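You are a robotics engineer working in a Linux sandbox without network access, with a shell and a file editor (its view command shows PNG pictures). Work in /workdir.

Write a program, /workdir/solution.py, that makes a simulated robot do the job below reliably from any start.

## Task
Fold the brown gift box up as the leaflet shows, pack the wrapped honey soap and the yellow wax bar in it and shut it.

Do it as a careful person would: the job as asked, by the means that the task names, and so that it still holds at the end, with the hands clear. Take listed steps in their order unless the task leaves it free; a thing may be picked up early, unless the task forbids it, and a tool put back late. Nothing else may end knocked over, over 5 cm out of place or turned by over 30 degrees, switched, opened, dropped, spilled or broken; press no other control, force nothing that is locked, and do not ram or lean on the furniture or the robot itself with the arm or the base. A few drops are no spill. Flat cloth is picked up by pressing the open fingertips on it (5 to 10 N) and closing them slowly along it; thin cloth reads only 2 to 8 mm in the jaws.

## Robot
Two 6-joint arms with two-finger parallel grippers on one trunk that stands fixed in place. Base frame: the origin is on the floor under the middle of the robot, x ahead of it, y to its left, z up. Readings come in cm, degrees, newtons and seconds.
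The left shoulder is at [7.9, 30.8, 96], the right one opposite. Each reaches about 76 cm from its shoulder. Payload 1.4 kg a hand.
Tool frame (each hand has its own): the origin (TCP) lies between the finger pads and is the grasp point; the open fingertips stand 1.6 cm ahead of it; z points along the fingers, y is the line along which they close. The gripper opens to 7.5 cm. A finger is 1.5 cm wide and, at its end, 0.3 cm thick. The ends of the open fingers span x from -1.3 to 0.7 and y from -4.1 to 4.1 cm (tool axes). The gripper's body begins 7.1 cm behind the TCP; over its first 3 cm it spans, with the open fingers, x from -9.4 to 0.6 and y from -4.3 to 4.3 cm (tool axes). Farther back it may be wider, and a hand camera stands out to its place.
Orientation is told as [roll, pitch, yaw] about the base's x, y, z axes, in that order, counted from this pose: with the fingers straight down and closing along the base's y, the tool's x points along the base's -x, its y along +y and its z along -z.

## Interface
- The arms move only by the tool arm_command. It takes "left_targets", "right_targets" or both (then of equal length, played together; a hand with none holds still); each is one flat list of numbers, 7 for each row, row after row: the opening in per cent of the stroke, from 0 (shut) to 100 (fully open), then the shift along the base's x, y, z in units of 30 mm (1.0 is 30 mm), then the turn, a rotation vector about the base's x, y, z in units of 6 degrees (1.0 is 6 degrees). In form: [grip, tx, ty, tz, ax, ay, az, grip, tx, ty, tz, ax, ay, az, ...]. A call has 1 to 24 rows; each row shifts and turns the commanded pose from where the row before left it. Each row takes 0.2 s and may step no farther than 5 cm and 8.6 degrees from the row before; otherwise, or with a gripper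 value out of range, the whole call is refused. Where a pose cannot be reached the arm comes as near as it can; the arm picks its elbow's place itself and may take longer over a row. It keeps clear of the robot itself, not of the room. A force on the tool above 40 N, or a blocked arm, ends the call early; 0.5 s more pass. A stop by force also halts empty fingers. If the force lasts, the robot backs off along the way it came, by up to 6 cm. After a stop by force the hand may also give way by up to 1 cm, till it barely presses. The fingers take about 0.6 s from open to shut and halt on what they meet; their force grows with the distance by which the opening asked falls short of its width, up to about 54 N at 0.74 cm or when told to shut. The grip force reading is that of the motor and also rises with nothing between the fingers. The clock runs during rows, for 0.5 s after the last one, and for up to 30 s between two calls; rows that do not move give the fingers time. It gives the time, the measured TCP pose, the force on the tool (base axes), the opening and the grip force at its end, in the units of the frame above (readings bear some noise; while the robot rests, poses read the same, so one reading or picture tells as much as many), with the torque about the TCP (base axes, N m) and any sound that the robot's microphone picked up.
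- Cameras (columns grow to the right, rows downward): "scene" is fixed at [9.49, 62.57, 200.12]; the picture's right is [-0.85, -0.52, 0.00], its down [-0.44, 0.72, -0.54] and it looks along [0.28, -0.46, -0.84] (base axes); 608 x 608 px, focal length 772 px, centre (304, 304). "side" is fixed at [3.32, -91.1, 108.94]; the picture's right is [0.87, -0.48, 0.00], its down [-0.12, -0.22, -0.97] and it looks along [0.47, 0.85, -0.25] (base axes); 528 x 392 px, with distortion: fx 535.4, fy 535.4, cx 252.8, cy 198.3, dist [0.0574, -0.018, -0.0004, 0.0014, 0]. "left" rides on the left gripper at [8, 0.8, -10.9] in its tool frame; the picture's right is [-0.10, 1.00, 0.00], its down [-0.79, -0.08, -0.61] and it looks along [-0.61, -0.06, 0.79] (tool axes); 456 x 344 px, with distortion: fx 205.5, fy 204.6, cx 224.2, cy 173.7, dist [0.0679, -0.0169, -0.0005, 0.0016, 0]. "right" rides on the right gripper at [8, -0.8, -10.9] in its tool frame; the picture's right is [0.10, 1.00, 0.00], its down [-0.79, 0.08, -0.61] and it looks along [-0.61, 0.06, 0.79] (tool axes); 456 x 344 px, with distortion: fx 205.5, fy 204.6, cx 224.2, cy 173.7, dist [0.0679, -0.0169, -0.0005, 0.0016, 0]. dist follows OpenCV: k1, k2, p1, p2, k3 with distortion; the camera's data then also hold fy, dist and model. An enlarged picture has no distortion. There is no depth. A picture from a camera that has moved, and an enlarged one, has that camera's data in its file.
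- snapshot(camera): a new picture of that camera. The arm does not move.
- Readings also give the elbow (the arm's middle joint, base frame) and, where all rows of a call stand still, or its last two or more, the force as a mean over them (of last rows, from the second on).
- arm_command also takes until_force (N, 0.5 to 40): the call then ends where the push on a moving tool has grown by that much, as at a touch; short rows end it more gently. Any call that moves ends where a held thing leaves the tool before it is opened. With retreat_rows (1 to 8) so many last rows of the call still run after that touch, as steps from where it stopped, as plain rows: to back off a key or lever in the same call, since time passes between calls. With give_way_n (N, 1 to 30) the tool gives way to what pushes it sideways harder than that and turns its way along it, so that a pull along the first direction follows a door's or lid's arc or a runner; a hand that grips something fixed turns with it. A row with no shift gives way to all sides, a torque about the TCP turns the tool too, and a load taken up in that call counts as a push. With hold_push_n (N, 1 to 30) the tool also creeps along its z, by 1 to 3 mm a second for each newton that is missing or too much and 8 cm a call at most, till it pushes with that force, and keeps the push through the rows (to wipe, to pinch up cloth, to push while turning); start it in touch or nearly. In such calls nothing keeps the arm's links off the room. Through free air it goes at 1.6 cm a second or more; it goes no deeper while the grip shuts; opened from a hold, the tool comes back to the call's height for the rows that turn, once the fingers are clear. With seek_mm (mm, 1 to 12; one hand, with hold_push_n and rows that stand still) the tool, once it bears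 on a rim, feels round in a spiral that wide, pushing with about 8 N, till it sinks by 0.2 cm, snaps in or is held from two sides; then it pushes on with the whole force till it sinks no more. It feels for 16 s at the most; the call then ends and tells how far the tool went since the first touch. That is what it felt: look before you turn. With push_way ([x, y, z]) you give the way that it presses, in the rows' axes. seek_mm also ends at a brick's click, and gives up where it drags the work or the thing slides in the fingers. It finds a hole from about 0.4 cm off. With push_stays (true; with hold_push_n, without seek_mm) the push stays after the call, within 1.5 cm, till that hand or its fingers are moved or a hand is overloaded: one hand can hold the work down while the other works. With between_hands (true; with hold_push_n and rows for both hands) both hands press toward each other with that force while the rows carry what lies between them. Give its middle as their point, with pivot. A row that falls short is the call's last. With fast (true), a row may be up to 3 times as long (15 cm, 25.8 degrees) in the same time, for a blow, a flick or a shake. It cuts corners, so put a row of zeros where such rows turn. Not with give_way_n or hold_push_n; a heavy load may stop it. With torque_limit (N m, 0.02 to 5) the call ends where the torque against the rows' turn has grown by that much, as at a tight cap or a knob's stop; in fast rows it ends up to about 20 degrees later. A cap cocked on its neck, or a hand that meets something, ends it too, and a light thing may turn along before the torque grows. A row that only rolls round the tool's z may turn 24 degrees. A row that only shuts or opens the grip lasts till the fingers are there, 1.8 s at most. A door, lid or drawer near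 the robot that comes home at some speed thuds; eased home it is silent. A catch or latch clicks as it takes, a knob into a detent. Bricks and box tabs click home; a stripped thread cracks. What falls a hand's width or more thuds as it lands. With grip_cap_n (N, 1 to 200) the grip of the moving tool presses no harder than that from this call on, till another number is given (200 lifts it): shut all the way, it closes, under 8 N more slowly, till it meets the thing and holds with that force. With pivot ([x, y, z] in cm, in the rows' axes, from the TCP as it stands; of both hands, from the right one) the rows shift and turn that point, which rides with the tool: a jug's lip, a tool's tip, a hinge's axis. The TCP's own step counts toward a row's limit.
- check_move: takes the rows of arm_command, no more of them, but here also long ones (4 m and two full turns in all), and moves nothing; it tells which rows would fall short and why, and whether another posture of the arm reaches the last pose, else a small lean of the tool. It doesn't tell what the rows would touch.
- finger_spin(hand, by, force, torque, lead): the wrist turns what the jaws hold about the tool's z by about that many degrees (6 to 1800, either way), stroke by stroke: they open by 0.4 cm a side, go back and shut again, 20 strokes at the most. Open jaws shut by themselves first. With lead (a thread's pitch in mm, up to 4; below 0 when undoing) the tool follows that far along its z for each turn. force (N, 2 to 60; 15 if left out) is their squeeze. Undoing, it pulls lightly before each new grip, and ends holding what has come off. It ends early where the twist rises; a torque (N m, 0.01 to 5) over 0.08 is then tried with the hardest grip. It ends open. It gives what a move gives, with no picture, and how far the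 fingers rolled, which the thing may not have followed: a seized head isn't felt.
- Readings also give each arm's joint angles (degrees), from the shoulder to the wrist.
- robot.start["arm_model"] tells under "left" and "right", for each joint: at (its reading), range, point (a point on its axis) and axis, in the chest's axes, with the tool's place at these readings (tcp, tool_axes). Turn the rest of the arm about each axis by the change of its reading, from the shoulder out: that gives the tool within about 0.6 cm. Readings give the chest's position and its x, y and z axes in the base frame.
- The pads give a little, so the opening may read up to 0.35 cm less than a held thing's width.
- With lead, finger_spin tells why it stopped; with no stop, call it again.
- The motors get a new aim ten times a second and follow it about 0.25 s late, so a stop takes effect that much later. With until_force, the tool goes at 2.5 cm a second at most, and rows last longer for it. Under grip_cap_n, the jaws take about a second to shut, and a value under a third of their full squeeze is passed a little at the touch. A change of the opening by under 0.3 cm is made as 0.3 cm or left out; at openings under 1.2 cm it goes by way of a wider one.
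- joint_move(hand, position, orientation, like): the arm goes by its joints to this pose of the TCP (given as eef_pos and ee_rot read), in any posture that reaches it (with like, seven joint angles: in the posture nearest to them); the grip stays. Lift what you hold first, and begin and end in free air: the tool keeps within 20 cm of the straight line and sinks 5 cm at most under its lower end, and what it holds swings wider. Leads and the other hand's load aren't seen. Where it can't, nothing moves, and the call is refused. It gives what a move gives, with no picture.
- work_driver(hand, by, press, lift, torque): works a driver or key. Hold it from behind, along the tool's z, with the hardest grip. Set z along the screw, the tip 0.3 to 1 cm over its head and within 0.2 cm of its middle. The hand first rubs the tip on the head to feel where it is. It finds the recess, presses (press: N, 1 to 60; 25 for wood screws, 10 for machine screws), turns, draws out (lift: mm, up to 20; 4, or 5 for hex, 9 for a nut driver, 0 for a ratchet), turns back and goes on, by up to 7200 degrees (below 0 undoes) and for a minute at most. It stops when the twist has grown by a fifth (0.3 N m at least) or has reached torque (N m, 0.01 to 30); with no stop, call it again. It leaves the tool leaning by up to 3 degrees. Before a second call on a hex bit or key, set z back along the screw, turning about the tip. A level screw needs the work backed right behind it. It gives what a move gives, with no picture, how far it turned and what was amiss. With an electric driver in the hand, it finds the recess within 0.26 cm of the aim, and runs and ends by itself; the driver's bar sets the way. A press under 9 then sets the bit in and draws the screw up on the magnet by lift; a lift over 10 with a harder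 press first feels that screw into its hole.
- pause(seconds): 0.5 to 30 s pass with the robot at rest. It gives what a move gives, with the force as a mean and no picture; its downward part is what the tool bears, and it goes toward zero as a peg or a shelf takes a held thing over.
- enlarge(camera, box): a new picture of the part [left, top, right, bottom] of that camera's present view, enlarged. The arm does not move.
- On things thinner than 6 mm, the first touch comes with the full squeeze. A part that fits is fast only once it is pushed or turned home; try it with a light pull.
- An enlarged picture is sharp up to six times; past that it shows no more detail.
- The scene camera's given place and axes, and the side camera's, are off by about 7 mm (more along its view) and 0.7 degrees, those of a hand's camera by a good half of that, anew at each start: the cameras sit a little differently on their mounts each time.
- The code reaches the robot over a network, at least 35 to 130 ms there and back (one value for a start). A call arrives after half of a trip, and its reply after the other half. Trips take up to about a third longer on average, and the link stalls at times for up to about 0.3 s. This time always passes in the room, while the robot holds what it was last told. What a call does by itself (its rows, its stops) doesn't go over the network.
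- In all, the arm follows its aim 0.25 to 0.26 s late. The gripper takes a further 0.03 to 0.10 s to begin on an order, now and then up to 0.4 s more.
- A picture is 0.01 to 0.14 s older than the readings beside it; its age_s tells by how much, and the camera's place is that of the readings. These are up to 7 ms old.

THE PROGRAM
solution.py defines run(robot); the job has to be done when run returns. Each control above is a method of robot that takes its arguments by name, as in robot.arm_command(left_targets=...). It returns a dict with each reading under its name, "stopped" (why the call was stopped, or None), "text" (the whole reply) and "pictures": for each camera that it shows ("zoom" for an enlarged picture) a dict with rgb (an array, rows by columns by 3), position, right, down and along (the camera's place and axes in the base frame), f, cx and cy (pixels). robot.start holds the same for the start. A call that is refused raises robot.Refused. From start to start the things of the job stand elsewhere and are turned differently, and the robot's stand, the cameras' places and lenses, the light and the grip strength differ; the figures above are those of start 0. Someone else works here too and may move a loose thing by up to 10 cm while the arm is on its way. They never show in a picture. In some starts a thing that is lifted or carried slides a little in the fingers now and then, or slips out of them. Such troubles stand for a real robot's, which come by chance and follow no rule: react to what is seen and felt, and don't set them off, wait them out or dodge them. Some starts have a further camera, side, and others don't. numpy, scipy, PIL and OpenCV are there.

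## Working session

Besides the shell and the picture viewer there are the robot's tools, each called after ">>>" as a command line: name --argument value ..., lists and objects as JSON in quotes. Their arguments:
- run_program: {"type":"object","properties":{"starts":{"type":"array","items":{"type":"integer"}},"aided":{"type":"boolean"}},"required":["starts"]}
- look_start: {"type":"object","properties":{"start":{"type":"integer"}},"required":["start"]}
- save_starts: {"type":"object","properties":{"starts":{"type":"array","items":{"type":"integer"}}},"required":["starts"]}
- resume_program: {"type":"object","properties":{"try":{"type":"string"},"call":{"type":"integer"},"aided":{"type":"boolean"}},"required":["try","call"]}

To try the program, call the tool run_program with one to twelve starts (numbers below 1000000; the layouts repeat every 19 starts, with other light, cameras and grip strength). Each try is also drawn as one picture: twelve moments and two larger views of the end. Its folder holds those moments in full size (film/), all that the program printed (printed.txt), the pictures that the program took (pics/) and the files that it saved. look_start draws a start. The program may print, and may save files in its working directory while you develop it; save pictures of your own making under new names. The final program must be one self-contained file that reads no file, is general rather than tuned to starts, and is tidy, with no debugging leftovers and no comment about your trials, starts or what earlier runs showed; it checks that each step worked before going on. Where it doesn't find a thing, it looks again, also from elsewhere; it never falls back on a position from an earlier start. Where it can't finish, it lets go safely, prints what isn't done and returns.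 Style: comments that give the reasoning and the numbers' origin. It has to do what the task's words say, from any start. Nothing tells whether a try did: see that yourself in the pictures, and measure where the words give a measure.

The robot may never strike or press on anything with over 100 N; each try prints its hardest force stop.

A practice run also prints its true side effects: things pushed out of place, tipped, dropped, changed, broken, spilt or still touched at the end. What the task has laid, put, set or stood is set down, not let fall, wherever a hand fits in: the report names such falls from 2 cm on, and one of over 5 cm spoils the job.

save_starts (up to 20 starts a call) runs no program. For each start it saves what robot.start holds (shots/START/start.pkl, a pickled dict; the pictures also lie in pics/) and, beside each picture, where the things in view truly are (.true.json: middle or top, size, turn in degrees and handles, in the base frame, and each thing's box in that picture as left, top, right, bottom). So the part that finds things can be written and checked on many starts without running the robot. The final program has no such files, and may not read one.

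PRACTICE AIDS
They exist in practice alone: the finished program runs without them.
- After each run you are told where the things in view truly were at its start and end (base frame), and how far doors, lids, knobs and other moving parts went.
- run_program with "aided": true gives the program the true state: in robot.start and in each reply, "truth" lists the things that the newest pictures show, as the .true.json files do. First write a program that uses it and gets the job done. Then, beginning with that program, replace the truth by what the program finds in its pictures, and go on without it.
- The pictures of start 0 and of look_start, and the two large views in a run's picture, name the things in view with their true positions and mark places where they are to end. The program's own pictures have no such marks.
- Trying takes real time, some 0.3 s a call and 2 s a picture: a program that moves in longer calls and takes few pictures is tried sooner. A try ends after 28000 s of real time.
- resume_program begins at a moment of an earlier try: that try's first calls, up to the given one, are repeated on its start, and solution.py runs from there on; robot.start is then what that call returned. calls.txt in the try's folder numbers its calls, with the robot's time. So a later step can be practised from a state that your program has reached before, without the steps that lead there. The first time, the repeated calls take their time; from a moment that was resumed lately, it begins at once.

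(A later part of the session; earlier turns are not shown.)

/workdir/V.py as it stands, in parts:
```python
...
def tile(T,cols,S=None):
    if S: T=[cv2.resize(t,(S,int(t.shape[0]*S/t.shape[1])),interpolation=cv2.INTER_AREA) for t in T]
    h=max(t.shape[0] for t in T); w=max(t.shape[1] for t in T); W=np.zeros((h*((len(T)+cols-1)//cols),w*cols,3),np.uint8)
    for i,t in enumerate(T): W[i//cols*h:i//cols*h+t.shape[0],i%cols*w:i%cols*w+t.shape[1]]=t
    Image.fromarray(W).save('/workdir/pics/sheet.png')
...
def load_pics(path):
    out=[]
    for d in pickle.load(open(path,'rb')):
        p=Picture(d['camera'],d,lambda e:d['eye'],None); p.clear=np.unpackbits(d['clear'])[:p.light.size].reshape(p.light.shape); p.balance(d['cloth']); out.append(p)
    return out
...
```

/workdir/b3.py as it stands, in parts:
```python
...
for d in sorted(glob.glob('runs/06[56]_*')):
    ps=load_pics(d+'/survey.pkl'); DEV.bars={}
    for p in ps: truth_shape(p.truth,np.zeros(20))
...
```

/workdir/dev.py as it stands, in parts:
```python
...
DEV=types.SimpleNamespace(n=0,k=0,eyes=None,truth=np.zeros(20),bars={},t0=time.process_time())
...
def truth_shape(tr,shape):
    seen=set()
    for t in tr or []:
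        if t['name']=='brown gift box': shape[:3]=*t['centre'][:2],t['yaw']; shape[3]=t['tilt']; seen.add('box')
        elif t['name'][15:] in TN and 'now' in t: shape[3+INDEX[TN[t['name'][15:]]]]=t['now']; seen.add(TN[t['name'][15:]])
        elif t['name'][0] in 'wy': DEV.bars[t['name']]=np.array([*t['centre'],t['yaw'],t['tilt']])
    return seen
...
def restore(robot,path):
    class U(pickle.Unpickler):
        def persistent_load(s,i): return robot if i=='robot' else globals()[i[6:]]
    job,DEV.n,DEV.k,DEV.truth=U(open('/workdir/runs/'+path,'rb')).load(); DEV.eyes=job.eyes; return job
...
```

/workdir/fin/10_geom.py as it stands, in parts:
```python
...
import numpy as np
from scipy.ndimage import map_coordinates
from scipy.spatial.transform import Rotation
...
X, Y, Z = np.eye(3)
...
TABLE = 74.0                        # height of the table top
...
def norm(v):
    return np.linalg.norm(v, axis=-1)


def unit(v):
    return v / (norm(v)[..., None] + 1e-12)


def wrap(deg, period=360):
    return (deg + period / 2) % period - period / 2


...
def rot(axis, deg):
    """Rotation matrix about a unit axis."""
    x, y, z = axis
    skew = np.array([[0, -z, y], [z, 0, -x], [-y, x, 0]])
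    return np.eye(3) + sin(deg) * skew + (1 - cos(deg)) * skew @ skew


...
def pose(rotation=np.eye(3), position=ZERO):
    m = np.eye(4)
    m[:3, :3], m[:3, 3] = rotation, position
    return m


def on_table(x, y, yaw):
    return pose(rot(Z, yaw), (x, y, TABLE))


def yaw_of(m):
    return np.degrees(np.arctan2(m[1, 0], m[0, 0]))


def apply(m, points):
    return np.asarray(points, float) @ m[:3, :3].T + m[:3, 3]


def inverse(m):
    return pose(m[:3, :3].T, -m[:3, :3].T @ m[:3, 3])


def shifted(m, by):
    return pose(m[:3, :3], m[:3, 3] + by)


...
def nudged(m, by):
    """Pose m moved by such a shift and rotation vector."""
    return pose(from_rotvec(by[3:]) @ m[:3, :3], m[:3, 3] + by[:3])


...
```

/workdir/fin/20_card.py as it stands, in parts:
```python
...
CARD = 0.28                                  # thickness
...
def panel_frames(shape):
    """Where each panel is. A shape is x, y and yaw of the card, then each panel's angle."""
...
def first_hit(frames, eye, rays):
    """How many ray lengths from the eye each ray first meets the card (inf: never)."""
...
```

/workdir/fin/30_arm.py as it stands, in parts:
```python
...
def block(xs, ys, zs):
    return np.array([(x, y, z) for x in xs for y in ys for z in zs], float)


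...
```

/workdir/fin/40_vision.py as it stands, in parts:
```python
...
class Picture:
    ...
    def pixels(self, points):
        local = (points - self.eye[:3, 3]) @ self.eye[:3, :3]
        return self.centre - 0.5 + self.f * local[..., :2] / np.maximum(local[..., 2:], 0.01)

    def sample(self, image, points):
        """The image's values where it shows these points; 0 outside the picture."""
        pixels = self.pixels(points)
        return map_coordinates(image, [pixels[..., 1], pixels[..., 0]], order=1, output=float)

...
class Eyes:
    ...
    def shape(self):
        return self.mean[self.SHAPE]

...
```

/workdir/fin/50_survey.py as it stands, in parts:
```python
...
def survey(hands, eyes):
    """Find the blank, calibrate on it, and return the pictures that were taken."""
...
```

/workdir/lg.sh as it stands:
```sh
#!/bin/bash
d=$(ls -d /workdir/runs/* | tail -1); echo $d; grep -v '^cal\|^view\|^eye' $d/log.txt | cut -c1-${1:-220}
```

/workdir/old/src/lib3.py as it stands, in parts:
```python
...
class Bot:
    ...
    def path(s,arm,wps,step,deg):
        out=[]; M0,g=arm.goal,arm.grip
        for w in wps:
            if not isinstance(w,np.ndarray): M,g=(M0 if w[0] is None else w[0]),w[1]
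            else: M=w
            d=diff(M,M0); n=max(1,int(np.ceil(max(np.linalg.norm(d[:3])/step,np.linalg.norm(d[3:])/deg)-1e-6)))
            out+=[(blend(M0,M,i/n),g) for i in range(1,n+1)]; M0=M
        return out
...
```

View /workdir/pics/sheet.png

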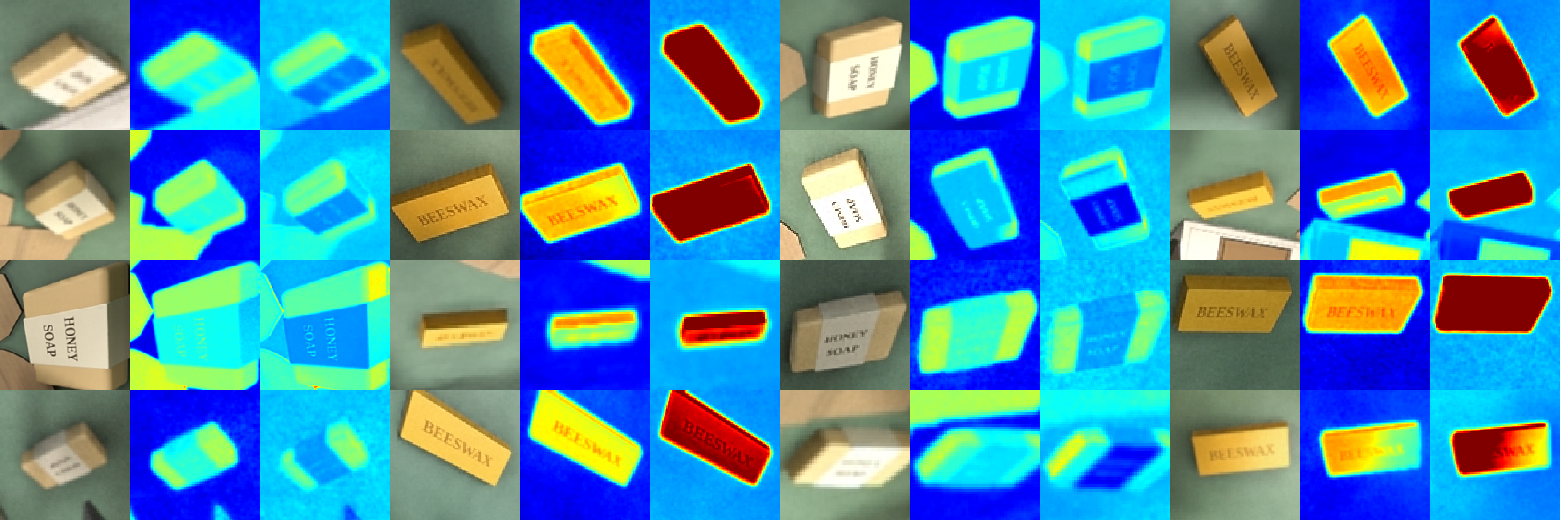

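```bash
cd /workdir && cat > fin/45_table.py <<'EOF'
# ======================================================================================
# The table and the two bars.
# ======================================================================================

GRID_X, GRID_Y = np.arange(6, 90), np.arange(-66, 67)
GRID = block(GRID_X, GRID_Y, (TABLE,)).reshape(len(GRID_X), len(GRID_Y), 3)


def ramp(values, at, width):
    return np.clip((values - at) / width, -1, 1)


def disc(radius):
    span = np.arange(-8, 9)
    return (np.hypot(span[:, None], span) <= radius).astype(np.float32)


def cloth_like(picture):
    return np.minimum(ramp(0.15, np.abs(picture.tint[..., 0]), 0.02),
                      ramp(0.25, np.abs(picture.tint[..., 1]), 0.02))


def wax_like(picture):
    """Against the cloth, log G/B is 0.1 for card, 0.2 for the soap, 0.5 to 1 for the wax."""
    return ramp(picture.tint[..., 1] - picture.tint[..., 0], 0.36, 0.1)


def soap_like(picture):
    """Anything redder than sunlit cloth, but for the wax; the card looks like this too."""
    return np.minimum(ramp(picture.tint[..., 0], 0.135, 0.05), -wax_like(picture))


def band_like(picture):
    """The soap's white paper band: redder than cloth, less yellow than card, not dark."""
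    return np.minimum.reduce([soap_like(picture), ramp(picture.light, 4.3, 0.2),
                              ramp(picture.tint[..., 0] - picture.tint[..., 1], -0.05, 0.04)])


def from_above(pictures, colour, height=0, frames=None):
    """The mean over all pictures of what they show at each cell of the grid, leaving out what
    is hidden by the robot or, if its frames are given, lies in line with the card."""
    points, total, views = (GRID + height * Z).reshape(-1, 3), 0, 0.01
    for picture in pictures:
        seen = picture.sample(picture.clear, points) > 0.99
        if frames is not None:
            eye = picture.eye[:3, 3]
            seen[seen] = np.isinf(first_hit(frames, eye, points[seen] - eye))
        total, views = total + seen * picture.sample(colour(picture), points), views + seen
    return (total / views).reshape(GRID.shape[:2]).astype(np.float32)


def hull_of(cells):
    filled = np.zeros(cells.shape, np.uint8)
    return cv2.fillConvexPoly(filled, cv2.convexHull(cv2.findNonZero(cells.astype(np.uint8))), 1)


def patches(cells, width):
    """The connected parts of a map that are at least so many cm wide, the largest first."""
    solid = cv2.morphologyEx(cells.astype(np.uint8), cv2.MORPH_OPEN, np.ones((width, width)))
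    count, labels = cv2.connectedComponents(solid, connectivity=4)
    return sorted((labels == i for i in range(1, count)), key=np.count_nonzero, reverse=True)


class Table:
    """How far each spot lies inside the table's edge, and how far from the leaflet."""

    def __init__(self, pictures, eyes, bars):
        cloth = from_above(pictures, cloth_like) > 0.2
        above = np.r_[eyes.shape[:2], 1000]
        card = np.isfinite(first_hit(panel_frames(eyes.shape), above, GRID.reshape(-1, 3) - above))
        card = card.reshape(cloth.shape)
        top = hull_of(patches(cloth | card, 5)[0])
        known = cv2.dilate(card.astype(np.uint8), np.ones((3, 3))) > 0
        for bar in bars:
            known |= bar.distance(GRID) < 1.5
        # Whatever else stands there must stay as it is, and so must the robot's own stand.
        fixed = norm(GRID[..., :2]) < 9
        for patch in patches((top > 0) & ~cloth & ~known, 5):
            fixed |= hull_of(patch) > 0
        self.edge, self.free = (distance_transform_edt(a) - distance_transform_edt(~a)
                                for a in (top > 0, ~fixed))

    @staticmethod
    def read(chart, points):
        return map_coordinates(chart, [points[..., 0] - GRID_X[0], points[..., 1] - GRID_Y[0]],
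                               order=1, mode="nearest")

    def inside(self, points):
        return self.read(self.edge, points)

    def room(self, points):
        return self.read(self.free, points)


class Bar:
    """A cuboid with its length along the x of its pose. Its looks are parts of it: a length
    and that part's colour."""

    ALONG = np.linspace(-1, 1, 9)
    EDGES = np.r_[block(ALONG, (-1, 1), (-1, 1)), block((-1, 1), ALONG[1:-1], (-1, 1)),
                  block((-1, 1), (-1, 1), (0,))]

    def __init__(self, name, size, looks):
        self.name, self.size, self.looks, self.pose = name, np.array(size), looks, None

    def lying(self, x, y, yaw, on=0):
        return shifted(on_table(x, y, yaw), (on + self.size[2] / 2) * Z)

    def distance(self, points):
        """Of points from the bar's footprint."""
        return norm(np.maximum(np.abs(apply(inverse(self.pose), points)) - self.size / 2, 0)[..., :2])

    def probes(self, views, frames, guess, grow):
        """For each picture and look: points just inside and outside of the edges that it shows."""
        for picture, length, colour, image in views:
            half, eye = np.r_[length, self.size[1:]] / 2, picture.eye[:3, 3]
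            inner, outer = (self.EDGES * (half + by) for by in (-grow, grow))
            far = first_hit(frames, eye, apply(guess, outer) - eye)
            keep = np.isinf(far) if colour is soap_like else far > 0.98
            keep &= picture.sample(picture.clear, apply(guess, outer)) > 0.99
            yield picture, image, inner[keep], outer[keep]

    def fit(self, pictures, frames, guess, ways=(0, 1, 5), turns=(0,)):
        """The pose near a guess at which the edges part the bar's colours from the rest, and
        how well (0 to 1). It moves in three of the six ways, in its own frame."""
        views = [(picture, length, colour, colour(picture) * picture.clear)
                 for picture in pictures for length, colour in self.looks]
        grid = np.zeros((125, 6))
        grid[:, ways] = block(*[np.arange(-2, 3)] * 3)
        grid[:, 3:] *= 12       # degrees that move the bar's end by about 1 cm
        for step, grow in ((0.8, 0.6), (0.5, 0.5), (0.25, 0.3), (0.1, 0.2)):
            trials = np.array([guess @ nudged(pose(rot(Z, deg)), step * by) for deg in turns for by in grid])
            scores, hits, turns = 0, [], (0,)
            for picture, image, *points in self.probes(views, frames, guess, grow):
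                inner, outer = (picture.sample(image, np.einsum("tij,nj->tni", trials[:, :3, :3], p)
                                               + trials[:, None, :3, 3]) for p in points)
                scores = scores + (inner - outer / 2).sum(axis=1)
                hits.append(np.stack([inner > 0, outer < 0], axis=2))
            best = np.argmax(scores)
            guess = trials[best]
        hits = np.concatenate(hits, axis=1)[best]
        # Two of three edges make the contour in a typical view; only those have the rest outside.
        return guess, min(hits[:, 0].mean(), 2 * hits[:, 1].mean()) if len(hits) > 25 else 0

    def find(self, pictures, shape, within=200):
        """Look for the bar lying within so many cm of where it was; tell whether it is there."""
        frames, mark = panel_frames(shape), 0
        ring = disc(7.5) - disc(6)
        for _, colour in self.looks:
            chart = from_above(pictures, colour, self.size[2] / 2, frames if colour is soap_like else None)
            mark = (mark + cv2.filter2D(chart, -1, disc(1.5) / disc(1.5).sum())
                    - 2 * cv2.filter2D(np.maximum(chart, 0), -1, ring / ring.sum()))
        if self.pose is not None:
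            mark[norm(GRID - self.pose[:3, 3]) > within] = -9
        for _ in range(3):
            spot = GRID[np.unravel_index(mark.argmax(), mark.shape)]
            mark[norm(GRID - spot) < 5] = -9
            # The three pictures that show the spot largest.
            near = sorted((p for p in pictures if p.sample(p.clear, spot + block((-3, 3), (-3, 3), (1,))).sum() > 2),
                          key=lambda p: norm(p.eye[:3, 3] - spot) / p.f)[:3]
            if near:
                on_card = np.isfinite(first_hit(frames[:1], spot + Z, -Z[None]))[0]
                found, quality = self.fit(near, frames, self.lying(*spot[:2], 0, on_card * CARD),
                                          turns=(0, 45, 90, 135))
                dev_bar(self, near, found, quality)  #DEV
                if quality > 0.7:
                    self.pose = found
                    return True
        return False


def both_bars():
    return [Bar("soap", (7.8, 5.1, 2.1), ((7.8, soap_like), (3.7, band_like))),
            Bar("wax bar", (8.6, 3.6, 1.7), ((8.6, wax_like),))]


EOF
sed -i 's/from scipy.ndimage import map_coordinates/from scipy.ndimage import distance_transform_edt, map_coordinates/' fin/10_geom.py
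cat >> dev.py <<'EOF'
def dev_bar(bar,pictures,M,q):
    for p in pictures: truth_shape(p.truth,DEV.truth)
    t=DEV.bars.get('wrapped honey soap' if bar.name=='soap' else 'yellow wax bar'); DEV.k+=1
    s='bar%d c%d %s %s q%.2f at %.1f %.1f %.1f %.0f'%(DEV.k,DEV.n,bar.name[:4],''.join(p.camera[0] for p in pictures),q,M[0,3],M[1,3],M[2,3]-TABLE,yaw_of(M))
    if t is not None: s+=' (err %.1f %.1f %.1f %.0f%s)'%(*(M[:3,3]-t[:3]),wrap(yaw_of(M)-t[3],180),' tilt %d'%t[4] if t[4] else '')
    log(s); ims=[]
    for p in pictures:
        Q=p.pixels(apply(M,Bar.EDGES*bar.size/2)); c=Q.mean(0); r=max(np.abs(Q-c).max()*1.6,10); k=100/r
        im=cv2.warpAffine(p.rgb,np.array([[k,0,100-k*c[0]],[0,k,100-k*c[1]]]),(200,200))
        for x in (Q-c)*k+100: cv2.circle(im,(int(x[0]),int(x[1])),1,(0,0,255),-1)
        ims.append(im)
    keep('bar%03d'%DEV.k,np.hstack(ims))
EOF
cat > b4.py <<'EOF'
from V import *
import types
log=lambda *a:print(*a)
os.makedirs('/tmp/o',exist_ok=True); os.chdir('/tmp/o'); T=[]
for d in sorted(glob.glob('/workdir/runs/06[56]_*')):
    ps=load_pics(d+'/survey.pkl'); DEV.bars={}
    job=restore(None,d.split('/')[-1]+'/state_survey.pkl') if 0 else None
    l=[x for x in open(d+'/log.txt') if x.startswith('fit')][-1].split(); shape=np.r_[float(l[5]),float(l[6]),float(l[7]),np.zeros(17)]
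    print(d[-8:],l[8:]); bars=both_bars(); t=time.time()
    for b in bars: b.find(ps,shape)
    t1=time.time(); tb=Table(ps,types.SimpleNamespace(shape=shape),bars); print('  t %.2f %.2f'%(t1-t,time.time()-t1))
    im=np.stack([np.clip(-tb.free*99,0,255),np.clip(tb.edge*25,0,160),np.clip(200-tb.free*20,0,255)],-1).astype(np.uint8)[::-1,::-1]; T.append(cv2.resize(im,None,fx=2.5,fy=2.5,interpolation=0))
tile(T,4)
EOF
python3 b4.py
```

```text
5_start0 ['(err', '0.7', '-0.2', '-0)']
  t 0.64 0.05
5_start4 ['(err', '-0.2', '0.6', '1)']
  t 0.45 0.04
_start24 ['(err', '0.9', '-0.0', '-0)']
  t 0.47 0.04
_start25 ['(err', '0.2', '-0.1', '-0)']
  t 0.45 0.04
_start28 ['(err', '0.5', '0.2', '0)']
  t 0.61 0.05
_start31 ['(err', '0.4', '0.0', '-0)']Traceback (most recent call last):
  File "/workdir/b4.py", line 11, in <module>
    t1=time.time(); tb=Table(ps,types.SimpleNamespace(shape=shape),bars); print('  t %.2f %.2f'%(t1-t,time.time()-t1))
                       ~~~~~^^^^^^^^^^^^^^^^^^^^^^^^^^^^^^^^^^^^^^^^^^^^
  File "/workdir/fin/45_table.py", line 75, in __init__
    known |= bar.distance(GRID) < 1.5
             ~~~~~~~~~~~~^^^^^^
  File "/workdir/fin/45_table.py", line 111, in distance
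    return norm(np.maximum(np.abs(apply(inverse(self.pose), points)) - self.size / 2, 0)[..., :2])
                                        ~~~~~~~^^^^^^^^^^^
  File "/workdir/fin/10_geom.py", line 80, in inverse
    return pose(m[:3, :3].T, -m[:3, :3].T @ m[:3, 3])
                ~^^^^^^^^
TypeError: 'NoneType' object is not subscriptable
```

```bash
cd /workdir && python3 - <<'EOF'
s=open('b4.py').read()
s=s.replace("log=lambda *a:print(*a)","import V; V.log=lambda *a:print('  ',*a)").replace("shape=shape),bars)","shape=shape),[b for b in bars if b.pose is not None])")
open('b4.py','w').write(s)
EOF
python3 b4.py
```

```text
5_start0 ['(err', '0.7', '-0.2', '-0)']
   bar1 c0 soap l q0.64 at 18.3 -67.6 1.0 82 (err -50.9 -84.7 0.0 72)
   bar2 c0 soap l q0.62 at 18.8 -64.3 1.0 80 (err -50.4 -81.4 0.0 70)
   bar3 c0 soap sss q0.71 at 80.9 -17.0 1.0 150 (err 11.7 -34.1 0.0 -40)
   bar4 c0 wax  rrr q0.98 at 55.9 -43.8 0.8 19 (err 0.8 -0.5 0.0 -1)
  t 0.67 0.05
5_start4 ['(err', '-0.2', '0.6', '1)']
   bar5 c0 soap lls q0.85 at 24.7 24.3 1.0 52 (err -0.3 0.8 0.0 0)
   bar6 c0 wax  sss q0.99 at 23.0 -34.4 0.8 115 (err -0.0 0.2 0.0 0)
  t 0.48 0.04
_start24 ['(err', '0.9', '-0.0', '-0)']
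   bar7 c0 soap lll q0.86 at 56.2 22.3 1.0 20 (err 1.3 0.1 0.0 -1)
   bar8 c0 wax  sss q0.98 at 43.5 -31.8 0.8 128 (err 0.8 -0.2 0.0 -1)
  t 0.46 0.04
_start25 ['(err', '0.2', '-0.1', '-0)']
   bar9 c0 soap lll q0.87 at 51.8 29.2 1.0 16 (err 0.4 0.1 0.0 -0)
   bar10 c0 wax  rrr q0.98 at 60.3 -11.0 0.8 137 (err 0.3 -0.2 0.0 0)
  t 0.45 0.04
_start28 ['(err', '0.5', '0.2', '0)']
   bar11 c0 soap sl q0.61 at 21.8 -67.4 1.0 85 (err -14.6 -89.7 0.0 66)
   bar12 c0 soap lss q0.90 at 36.6 22.7 1.0 23 (err 0.2 0.4 0.0 4)
   bar13 c0 wax  rrs q0.90 at 29.3 -21.8 0.8 -20 (err 0.6 0.0 0.0 -1)
  t 0.59 0.04
_start31 ['(err', '0.4', '0.0', '-0)']
   bar14 c0 soap sss q0.65 at 34.7 -60.7 1.0 76 (err -17.1 -107.0 0.0 -24)
   bar15 c0 soap rss q0.64 at 62.0 -63.2 1.0 87 (err 10.2 -109.5 0.0 -13)
   bar16 c0 soap sss q0.63 at 48.3 -62.0 1.0 82 (err -3.5 -108.3 0.0 -18)
   bar17 c0 wax  rrr q0.97 at 45.3 -20.9 0.8 93 (err 0.1 -0.4 0.0 -0)
  t 0.82 0.04
_start32 ['(err', '-0.2', '-0.2', '-0)']
   bar18 c0 soap lll q0.91 at 61.5 36.1 1.0 124 (err -0.0 -0.2 0.0 -1)
   bar19 c0 wax  rrs q0.90 at 34.0 -28.8 0.8 79 (err -0.6 -0.3 0.0 1)
  t 0.45 0.05
_start46 ['(err', '-0.4', '-0.2', '0)']
   bar20 c0 soap ll q0.55 at 32.6 -59.8 1.0 2 (err 8.7 -84.4 0.0 46)
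   bar21 c0 soap rll q0.61 at 75.2 -67.5 1.0 119 (err 51.3 -92.1 0.0 -17)
   bar22 c0 soap l q0.62 at 20.3 -61.1 1.0 83 (err -3.6 -85.7 0.0 -53)
   bar23 c0 wax  rrl q0.72 at 34.4 -37.1 0.8 -8 (err -0.5 -0.7 0.0 -0)
  t 0.67 0.04
```

View /workdir/pics/sheet.png

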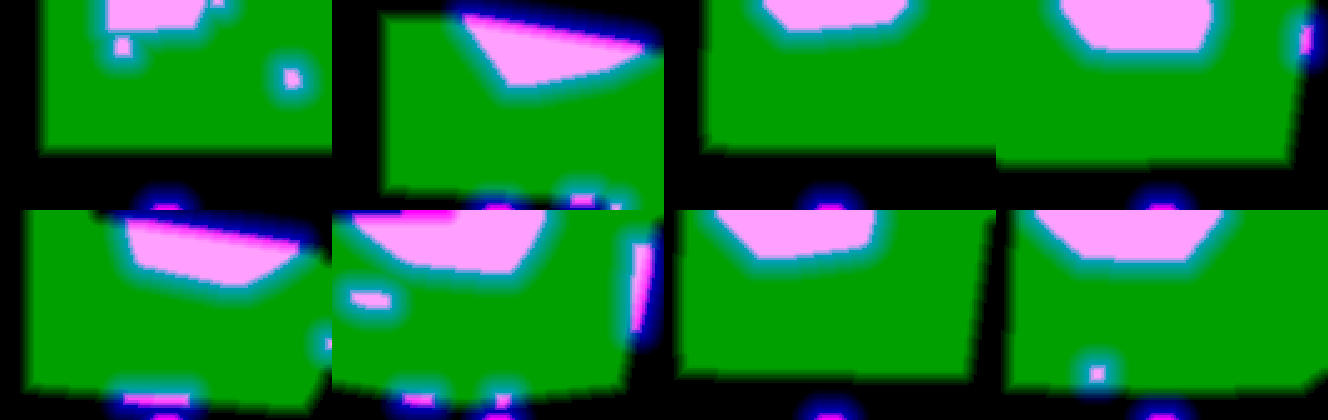

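```bash
cd /workdir && cat > b5.py <<'EOF'
from V import *
T=[]
for d in sorted(glob.glob('/workdir/runs/06[56]_*')):
    ps=load_pics(d+'/survey.pkl')
    def cl(p): return np.minimum.reduce([ramp(0.11,np.abs(p.tint[...,0]-.03),.02),ramp(0.2,np.abs(p.tint[...,1]-.04),.02)])
    c=from_above(ps,cl)
    T.append(cv2.resize(cv2.applyColorMap(((c+1)*127).astype(np.uint8),cv2.COLORMAP_JET)[::-1,::-1,::-1],None,fx=2.5,fy=2.5,interpolation=0))
tile(T,4)
EOF
python3 b5.py
```

```text
(no output)
```

View /workdir/pics/sheet.png

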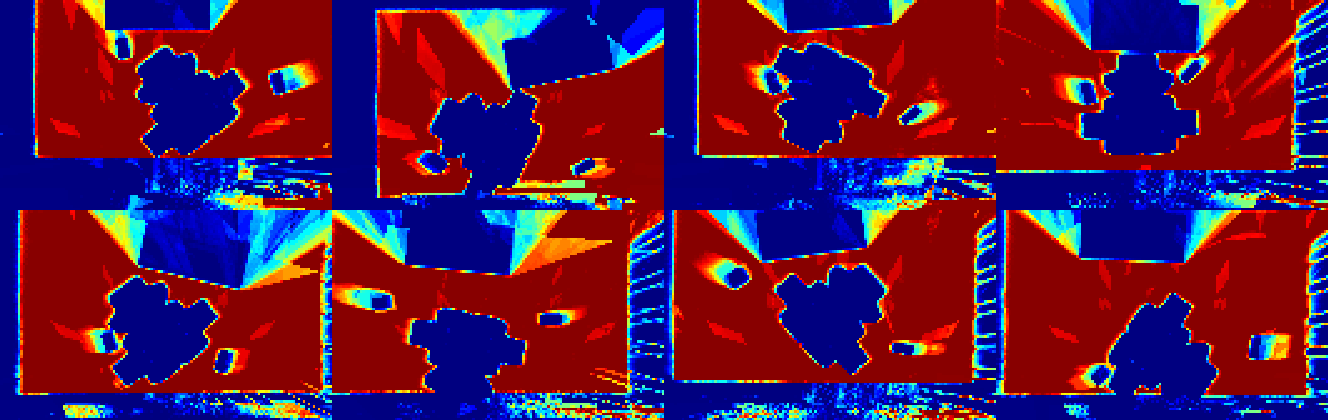

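```bash
cd /workdir && python3 - <<'EOF'
s=open('fin/45_table.py').read()
a=s.index('def cloth_like'); b=s.index('def wax_like')
s=s[:a]+'''def cloth_like(picture):
    """Sunlight makes the cloth a little warmer; the lawn beside the table is greener."""
    return ramp((0.11, 0.2), np.abs(picture.tint - (0.03, 0.04)), 0.02).min(axis=2)


'''+s[b:]
a=s.index('def patches'); b=s.index('    @staticmethod\n    def read')
s=s[:a]+'''def large_patches(cells):
    """The connected parts of a map that are wider and larger than a bar and its shadow."""
    solid = cv2.morphologyEx(cells.astype(np.uint8), cv2.MORPH_OPEN, np.ones((7, 7)))
    count, labels = cv2.connectedComponents(solid)
    return [labels == i for i in range(1, count) if np.sum(labels == i) > 200]


def grown(cells, radius):
    return cv2.dilate(cells.astype(np.uint8), disc(radius).astype(np.uint8)) > 0


class Table:
    """How far each spot lies inside the table's edge, and how far from the leaflet."""

    def __init__(self, pictures, shape):
        cloth = from_above(pictures, cloth_like)
        top = hull_of(np.any(large_patches(cloth > 0.5), axis=0))
        above = np.r_[shape[:2], 1000]
        card = np.isfinite(first_hit(panel_frames(shape), above, GRID.reshape(-1, 3) - above))
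        # What stands on the table hides the cloth under it from all sides. It must stay as it
        # is, and the robot's own stand is in the way as well.
        covered = top & (cloth < -0.6) & ~grown(card.reshape(top.shape), 1)
        fixed = norm(GRID[..., :2]) < 9
        for patch in large_patches(covered):
            fixed |= hull_of(grown(patch, 2) & covered)
        self.edge, self.free = (distance_transform_edt(cells) - distance_transform_edt(~cells)
                                for cells in (top, ~fixed))

'''+s[b:]
s=s.replace("cv2.findNonZero(cells.astype(np.uint8))), 1)","cv2.findNonZero(cells.astype(np.uint8))), 1) > 0")
s=s.replace('''    def __init__(self, name, size, looks):
        self.name, self.size, self.looks, self.pose = name, np.array(size), looks, None
''','''    def __init__(self, name, size, looks, table):
        self.name, self.size, self.looks, self.table = name, np.array(size), looks, table
        self.pose = None
''')
s=s.replace('''            far = first_hit(frames, eye, apply(guess, outer) - eye)
            keep = np.isinf(far) if colour is soap_like else far > 0.98
            keep &= picture.sample(picture.clear, apply(guess, outer)) > 0.99
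''','''            rays = apply(guess, outer) - eye
            card = first_hit(frames, eye, rays)
            keep = (card > 0.98) & (picture.sample(picture.clear, eye + rays) > 0.99)
            # The soap doesn't stand out from the leaflet, and only its band does from the card.
            if colour is not wax_like:
                keep &= self.table.room(eye + rays * (TABLE - eye[2]) / rays[:, 2:]) > 0
            if colour is soap_like:
                keep &= np.isinf(card)
''')
a=s.index('        if self.pose is not None:\n            mark'); b=s.index('def both_bars')
s=s[:a]+'''        mark[(self.table.edge < 1) | (self.table.free < 2)] = -9
        if self.pose is not None:
            mark[norm(GRID - self.pose[:3, 3]) > within] = -9
        needed, found = 0.65, False
        for _ in range(3):
            spot = GRID[np.unravel_index(mark.argmax(), mark.shape)]
            mark[norm(GRID - spot) < 5] = -9
            # The three pictures that show the spot largest.
            corners = spot + block((-3, 3), (-3, 3), (1,))
            near = sorted((p for p in pictures if p.sample(p.clear, corners).sum() > 2),
                          key=lambda p: norm(p.eye[:3, 3] - spot) / p.f)[:3]
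            if near and needed < 0.8:
                in_box = np.isfinite(first_hit(frames[:1], spot + Z, -Z[None]))[0]
                fitted, quality = self.fit(near, frames, self.lying(*spot[:2], 0, in_box * CARD),
                                           turns=(0, 45, 90, 135))
                dev_bar(self, near, fitted, quality)  #DEV
                if quality > needed:
                    self.pose, needed, found = fitted, quality, True
        return found


def both_bars(table):
    return [Bar("soap", (7.8, 5.1, 2.1), ((7.8, soap_like), (3.7, band_like)), table),
            Bar("wax bar", (8.6, 3.6, 1.7), ((8.6, wax_like),), table)]


'''
open('fin/45_table.py','w').write(s)
s=open('b4.py').read()
s=s.replace("bars=both_bars(); t=time.time()","tb=Table(ps,shape); bars=both_bars(tb); t=time.time()").replace("t1=time.time(); tb=Table(ps,types.SimpleNamespace(shape=shape),[b for b in bars if b.pose is not None]); print('  t %.2f %.2f'%(t1-t,time.time()-t1))","print('  t %.2f'%(time.time()-t))")
open('b4.py','w').write(s)
EOF
python3 b4.py
```

```text
5_start0 ['(err', '0.7', '-0.2', '-0)']
   bar1 c0 soap ssl q0.82 at 70.1 17.0 1.0 11 (err 0.9 -0.1 0.0 1)
   bar2 c0 wax  rrr q0.98 at 55.9 -43.8 0.8 19 (err 0.8 -0.5 0.0 -1)
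  t 0.50
5_start4 ['(err', '-0.2', '0.6', '1)']
   bar3 c0 soap lls q0.85 at 24.7 24.3 1.0 52 (err -0.3 0.8 0.0 0)
   bar4 c0 wax  sss q0.99 at 23.0 -34.4 0.8 115 (err -0.0 0.2 0.0 0)
  t 0.47
_start24 ['(err', '0.9', '-0.0', '-0)']
   bar5 c0 soap lll q0.86 at 56.2 22.3 1.0 20 (err 1.3 0.1 0.0 -1)
   bar6 c0 wax  sss q0.98 at 43.5 -31.8 0.8 128 (err 0.8 -0.2 0.0 -1)
  t 0.49
_start25 ['(err', '0.2', '-0.1', '-0)']
   bar7 c0 soap lll q0.87 at 51.8 29.2 1.0 16 (err 0.4 0.1 0.0 -0)
   bar8 c0 wax  rrr q0.98 at 60.3 -11.0 0.8 137 (err 0.3 -0.2 0.0 0)
  t 0.48
_start28 ['(err', '0.5', '0.2', '0)']
   bar9 c0 soap lss q0.90 at 36.6 22.7 1.0 23 (err 0.2 0.4 0.0 4)
   bar10 c0 wax  rrs q0.90 at 29.3 -21.8 0.8 -20 (err 0.6 0.0 0.0 -1)
  t 0.48
_start31 ['(err', '0.4', '0.0', '-0)']
   bar11 c0 soap rss q0.59 at 60.7 -61.0 1.0 88 (err 8.9 -107.3 0.0 -12)
   bar12 c0 soap rll q0.59 at 77.8 -64.7 1.0 126 (err 26.0 -111.0 0.0 26)
   bar13 c0 soap lrr q0.47 at 41.7 69.6 1.0 -8 (err -10.1 23.3 0.0 72)
   bar14 c0 wax  rrr q0.97 at 45.3 -20.9 0.8 93 (err 0.1 -0.4 0.0 -0)
  t 0.87
_start32 ['(err', '-0.2', '-0.2', '-0)']
   bar15 c0 soap lll q0.91 at 61.5 36.1 1.0 124 (err -0.0 -0.2 0.0 -1)
   bar16 c0 wax  rrs q0.90 at 34.0 -28.8 0.8 79 (err -0.6 -0.3 0.0 1)
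  t 0.49
_start46 ['(err', '-0.4', '-0.2', '0)']
   bar17 c0 soap ll q0.55 at 32.6 -59.8 1.0 2 (err 8.7 -84.4 0.0 46)
   bar18 c0 soap l q0.62 at 18.9 -60.8 1.0 86 (err -5.0 -85.4 0.0 -50)
   bar19 c0 soap rll q0.62 at 45.4 -60.9 1.0 12 (err 21.5 -85.5 0.0 56)
   bar20 c0 wax  rrl q0.72 at 34.4 -37.1 0.8 -8 (err -0.5 -0.7 0.0 -0)
   bar21 c0 wax  rrr q0.46 at 34.6 -39.5 0.8 84 (err -0.3 -3.1 0.0 -88)
   bar22 c0 wax  ll q0.47 at 14.0 -59.2 0.8 70 (err -20.9 -22.8 0.0 78)
  t 0.85
```

View /workdir/pics/sheet.png

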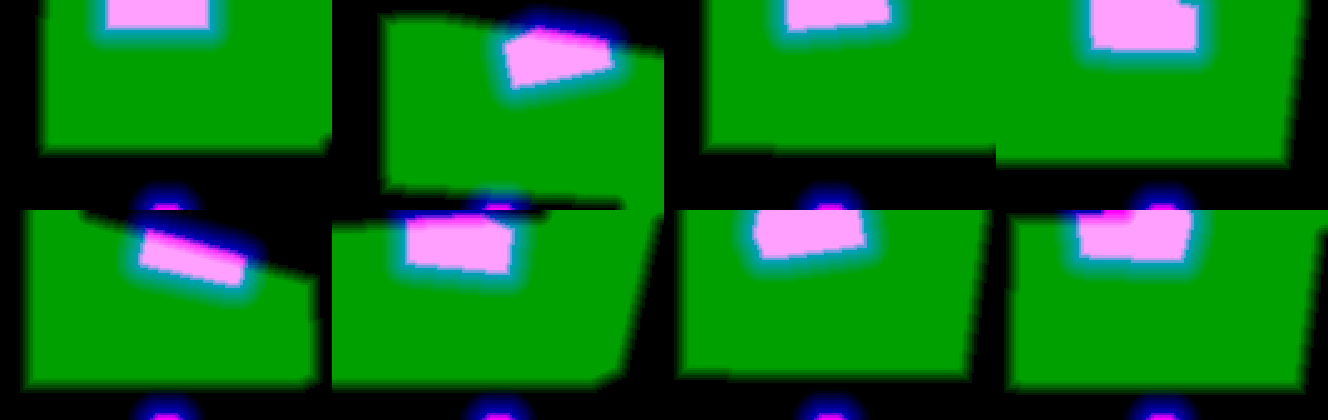

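```bash
cd /workdir && python3 - <<'EOF'
s=open('fin/45_table.py').read()
a=s.index('def from_above'); b=s.index('def hull_of')
s=s[:a]+'''def from_above(pictures, colour, height=0, frames=None):
    """What the pictures show at each cell of the grid, steep views counting most. Left out is
    what the robot hides and, if its frames are given, what lies in line with the card."""
    points, total, weights = (GRID + height * Z).reshape(-1, 3), 0, 1e-4
    for picture in pictures:
        eye = picture.eye[:3, 3]
        seen = picture.sample(picture.clear, points) > 0.99
        if frames is not None:
            seen[seen] = np.isinf(first_hit(frames, eye, points[seen] - eye))
        weight = seen * unit(points - eye)[:, 2] ** 4
        total, weights = total + weight * picture.sample(colour(picture), points), weights + weight
    return (total / weights).reshape(GRID.shape[:2]).astype(np.float32)


'''+s[b:]
s=s.replace('''        top = hull_of(np.any(large_patches(cloth > 0.5), axis=0))
''','''        green = np.any(large_patches(cloth > 0.5), axis=0)
        # The table stands square to the robot; each edge is where most rows of cloth end.
        near, right, left = (int(np.median(rows[rows.any(axis=1)].argmax(axis=1)))
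                             for rows in (green.T, green, green[:, ::-1]))
        top = np.zeros_like(green)
        top[near:, right:len(GRID_Y) - left] = True
''')
open('fin/45_table.py','w').write(s)
EOF
python3 b4.py
```

```text
5_start0 ['(err', '0.7', '-0.2', '-0)']
   bar1 c0 soap ssl q0.82 at 70.1 17.0 1.0 11 (err 0.9 -0.1 0.0 1)
   bar2 c0 wax  rrr q0.98 at 55.9 -43.8 0.8 19 (err 0.8 -0.5 0.0 -1)
  t 0.64
5_start4 ['(err', '-0.2', '0.6', '1)']
   bar3 c0 soap lls q0.85 at 24.7 24.3 1.0 52 (err -0.3 0.8 0.0 0)
   bar4 c0 wax  sss q0.99 at 23.0 -34.4 0.8 115 (err -0.0 0.2 0.0 0)
  t 0.67
_start24 ['(err', '0.9', '-0.0', '-0)']
   bar5 c0 soap lll q0.86 at 56.2 22.3 1.0 20 (err 1.3 0.1 0.0 -1)
   bar6 c0 wax  sss q0.98 at 43.4 -31.9 0.8 128 (err 0.7 -0.3 0.0 -1)
  t 0.64
_start25 ['(err', '0.2', '-0.1', '-0)']
   bar7 c0 soap l q0.57 at 25.1 -54.9 1.0 -1 (err -26.3 -84.0 0.0 -17)
   bar8 c0 soap lll q0.87 at 51.8 29.2 1.0 16 (err 0.4 0.1 0.0 -0)
   bar9 c0 wax  rrr q0.98 at 60.3 -11.0 0.8 137 (err 0.3 -0.2 0.0 0)
  t 0.68
_start28 ['(err', '0.5', '0.2', '0)']
   bar10 c0 soap lss q0.90 at 36.6 22.7 1.0 23 (err 0.2 0.4 0.0 4)
   bar11 c0 wax  rrs q0.92 at 29.3 -21.7 0.8 -19 (err 0.6 0.1 0.0 -0)
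  t 0.62
_start31 ['(err', '0.4', '0.0', '-0)']
   bar12 c0 soap sss q0.85 at 52.2 46.4 1.0 100 (err 0.4 0.1 0.0 -0)
   bar13 c0 wax  rrr q0.98 at 45.4 -20.9 0.8 94 (err 0.2 -0.4 0.0 1)
  t 0.64
_start32 ['(err', '-0.2', '-0.2', '-0)']
   bar14 c0 soap lll q0.91 at 61.5 36.1 1.0 124 (err -0.0 -0.2 0.0 -1)
   bar15 c0 wax  rrs q0.90 at 34.0 -28.8 0.8 79 (err -0.6 -0.3 0.0 1)
  t 0.64
_start46 ['(err', '-0.4', '-0.2', '0)']
   bar16 c0 soap ll q0.55 at 32.6 -59.8 1.0 2 (err 8.7 -84.4 0.0 46)
   bar17 c0 soap l q0.62 at 19.7 -60.3 1.0 -5 (err -4.2 -84.9 0.0 39)
   bar18 c0 soap rll q0.59 at 45.3 -60.2 1.0 11 (err 21.4 -84.8 0.0 55)
   bar19 c0 wax  rrl q0.72 at 34.4 -37.1 0.8 -8 (err -0.5 -0.7 0.0 -0)
   bar20 c0 wax  rrl q0.56 at 35.7 -37.1 0.8 -7 (err 0.8 -0.7 0.0 1)
   bar21 c0 wax  ll q0.38 at 14.4 -58.8 0.8 103 (err -20.5 -22.4 0.0 -69)
  t 1.03
```

View /workdir/pics/sheet.png

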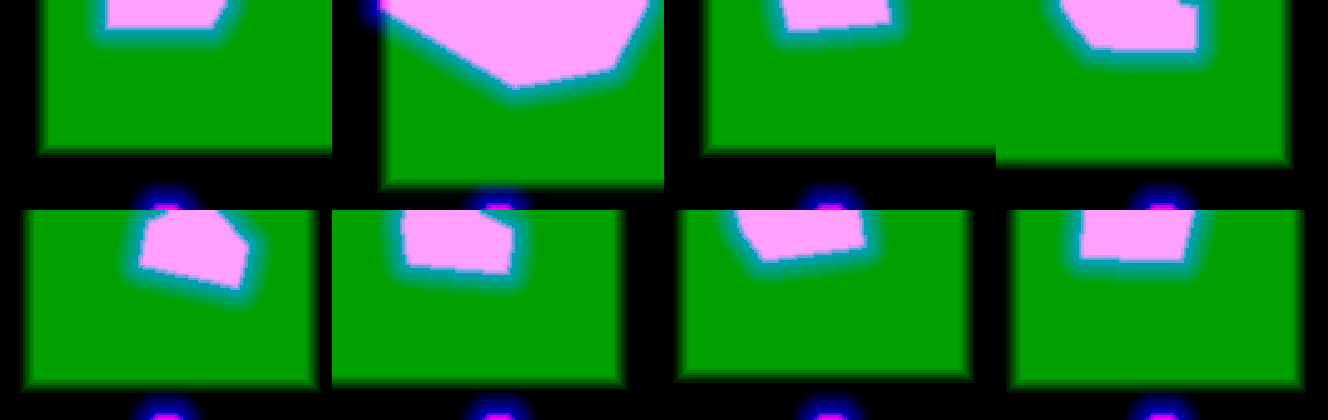

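```bash
cd /workdir && python3 - <<'EOF'
s=open('fin/45_table.py').read()
a=s.index('def hull_of'); b=s.index('def large_patches')
s=s[:a]+s[b:]
s=s.replace('''    return [labels == i for i in range(1, count) if np.sum(labels == i) > 200]
''','''    return np.isin(labels, [i for i in range(1, count) if np.sum(labels == i) > 200])
''').replace("green = np.any(large_patches(cloth > 0.5), axis=0)","green = large_patches(cloth > 0.5)")
s=s.replace('''        fixed = norm(GRID[..., :2]) < 9
        for patch in large_patches(covered):
            fixed |= hull_of(grown(patch, 2) & covered)
''','''        fixed = (grown(large_patches(covered), 2) & covered) | (norm(GRID[..., :2]) < 9)
''').replace("(self.table.edge < 1)","(self.table.edge < 4)")
open('fin/45_table.py','w').write(s)
EOF
python3 b4.py | grep -v '  t' | tail -22; python3 -c "
from V import *
fs=sorted(glob.glob('/tmp/o/bar*.jpg'),key=os.path.getmtime)[-6:]
a=np.array(Image.open('pics/sheet.png'))
tile([np.array(Image.open(f)) for f in fs],2)
b=np.array(Image.open('pics/sheet.png'))
tile([a,b],1)"
```

```text
   bar4 c0 wax  sss q0.99 at 23.0 -34.4 0.8 115 (err -0.0 0.2 0.0 0)
_start24 ['(err', '0.9', '-0.0', '-0)']
   bar5 c0 soap lll q0.86 at 56.2 22.3 1.0 20 (err 1.3 0.1 0.0 -1)
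   bar6 c0 wax  sss q0.98 at 43.4 -31.9 0.8 128 (err 0.7 -0.3 0.0 -1)
_start25 ['(err', '0.2', '-0.1', '-0)']
   bar7 c0 soap lll q0.87 at 51.8 29.2 1.0 16 (err 0.4 0.1 0.0 -0)
   bar8 c0 wax  rrr q0.98 at 60.3 -11.0 0.8 137 (err 0.3 -0.2 0.0 0)
_start28 ['(err', '0.5', '0.2', '0)']
   bar9 c0 soap lss q0.90 at 36.6 22.7 1.0 23 (err 0.2 0.4 0.0 4)
   bar10 c0 wax  rrs q0.92 at 29.3 -21.7 0.8 -19 (err 0.6 0.1 0.0 -0)
_start31 ['(err', '0.4', '0.0', '-0)']
   bar11 c0 soap sss q0.85 at 52.2 46.4 1.0 100 (err 0.4 0.1 0.0 -0)
   bar12 c0 wax  rrr q0.98 at 45.4 -20.9 0.8 94 (err 0.2 -0.4 0.0 1)
_start32 ['(err', '-0.2', '-0.2', '-0)']
   bar13 c0 soap lll q0.91 at 61.5 36.1 1.0 124 (err -0.0 -0.2 0.0 -1)
   bar14 c0 wax  rrs q0.90 at 34.0 -28.8 0.8 79 (err -0.6 -0.3 0.0 1)
_start46 ['(err', '-0.4', '-0.2', '0)']
   bar15 c0 soap lrr q0.27 at 92.9 52.2 1.0 75 (err 69.0 27.6 0.0 -61)
   bar16 c0 soap sss q0.82 at 23.7 24.7 1.0 -40 (err -0.2 0.1 0.0 4)
   bar17 c0 wax  rrl q0.72 at 34.4 -37.1 0.8 -8 (err -0.5 -0.7 0.0 -0)
   bar18 c0 wax  rrl q0.56 at 35.7 -37.1 0.8 -7 (err 0.8 -0.7 0.0 1)
   bar19 c0 wax  rrl q0.54 at 31.5 -36.6 0.8 -9 (err -3.4 -0.2 0.0 -1)
```

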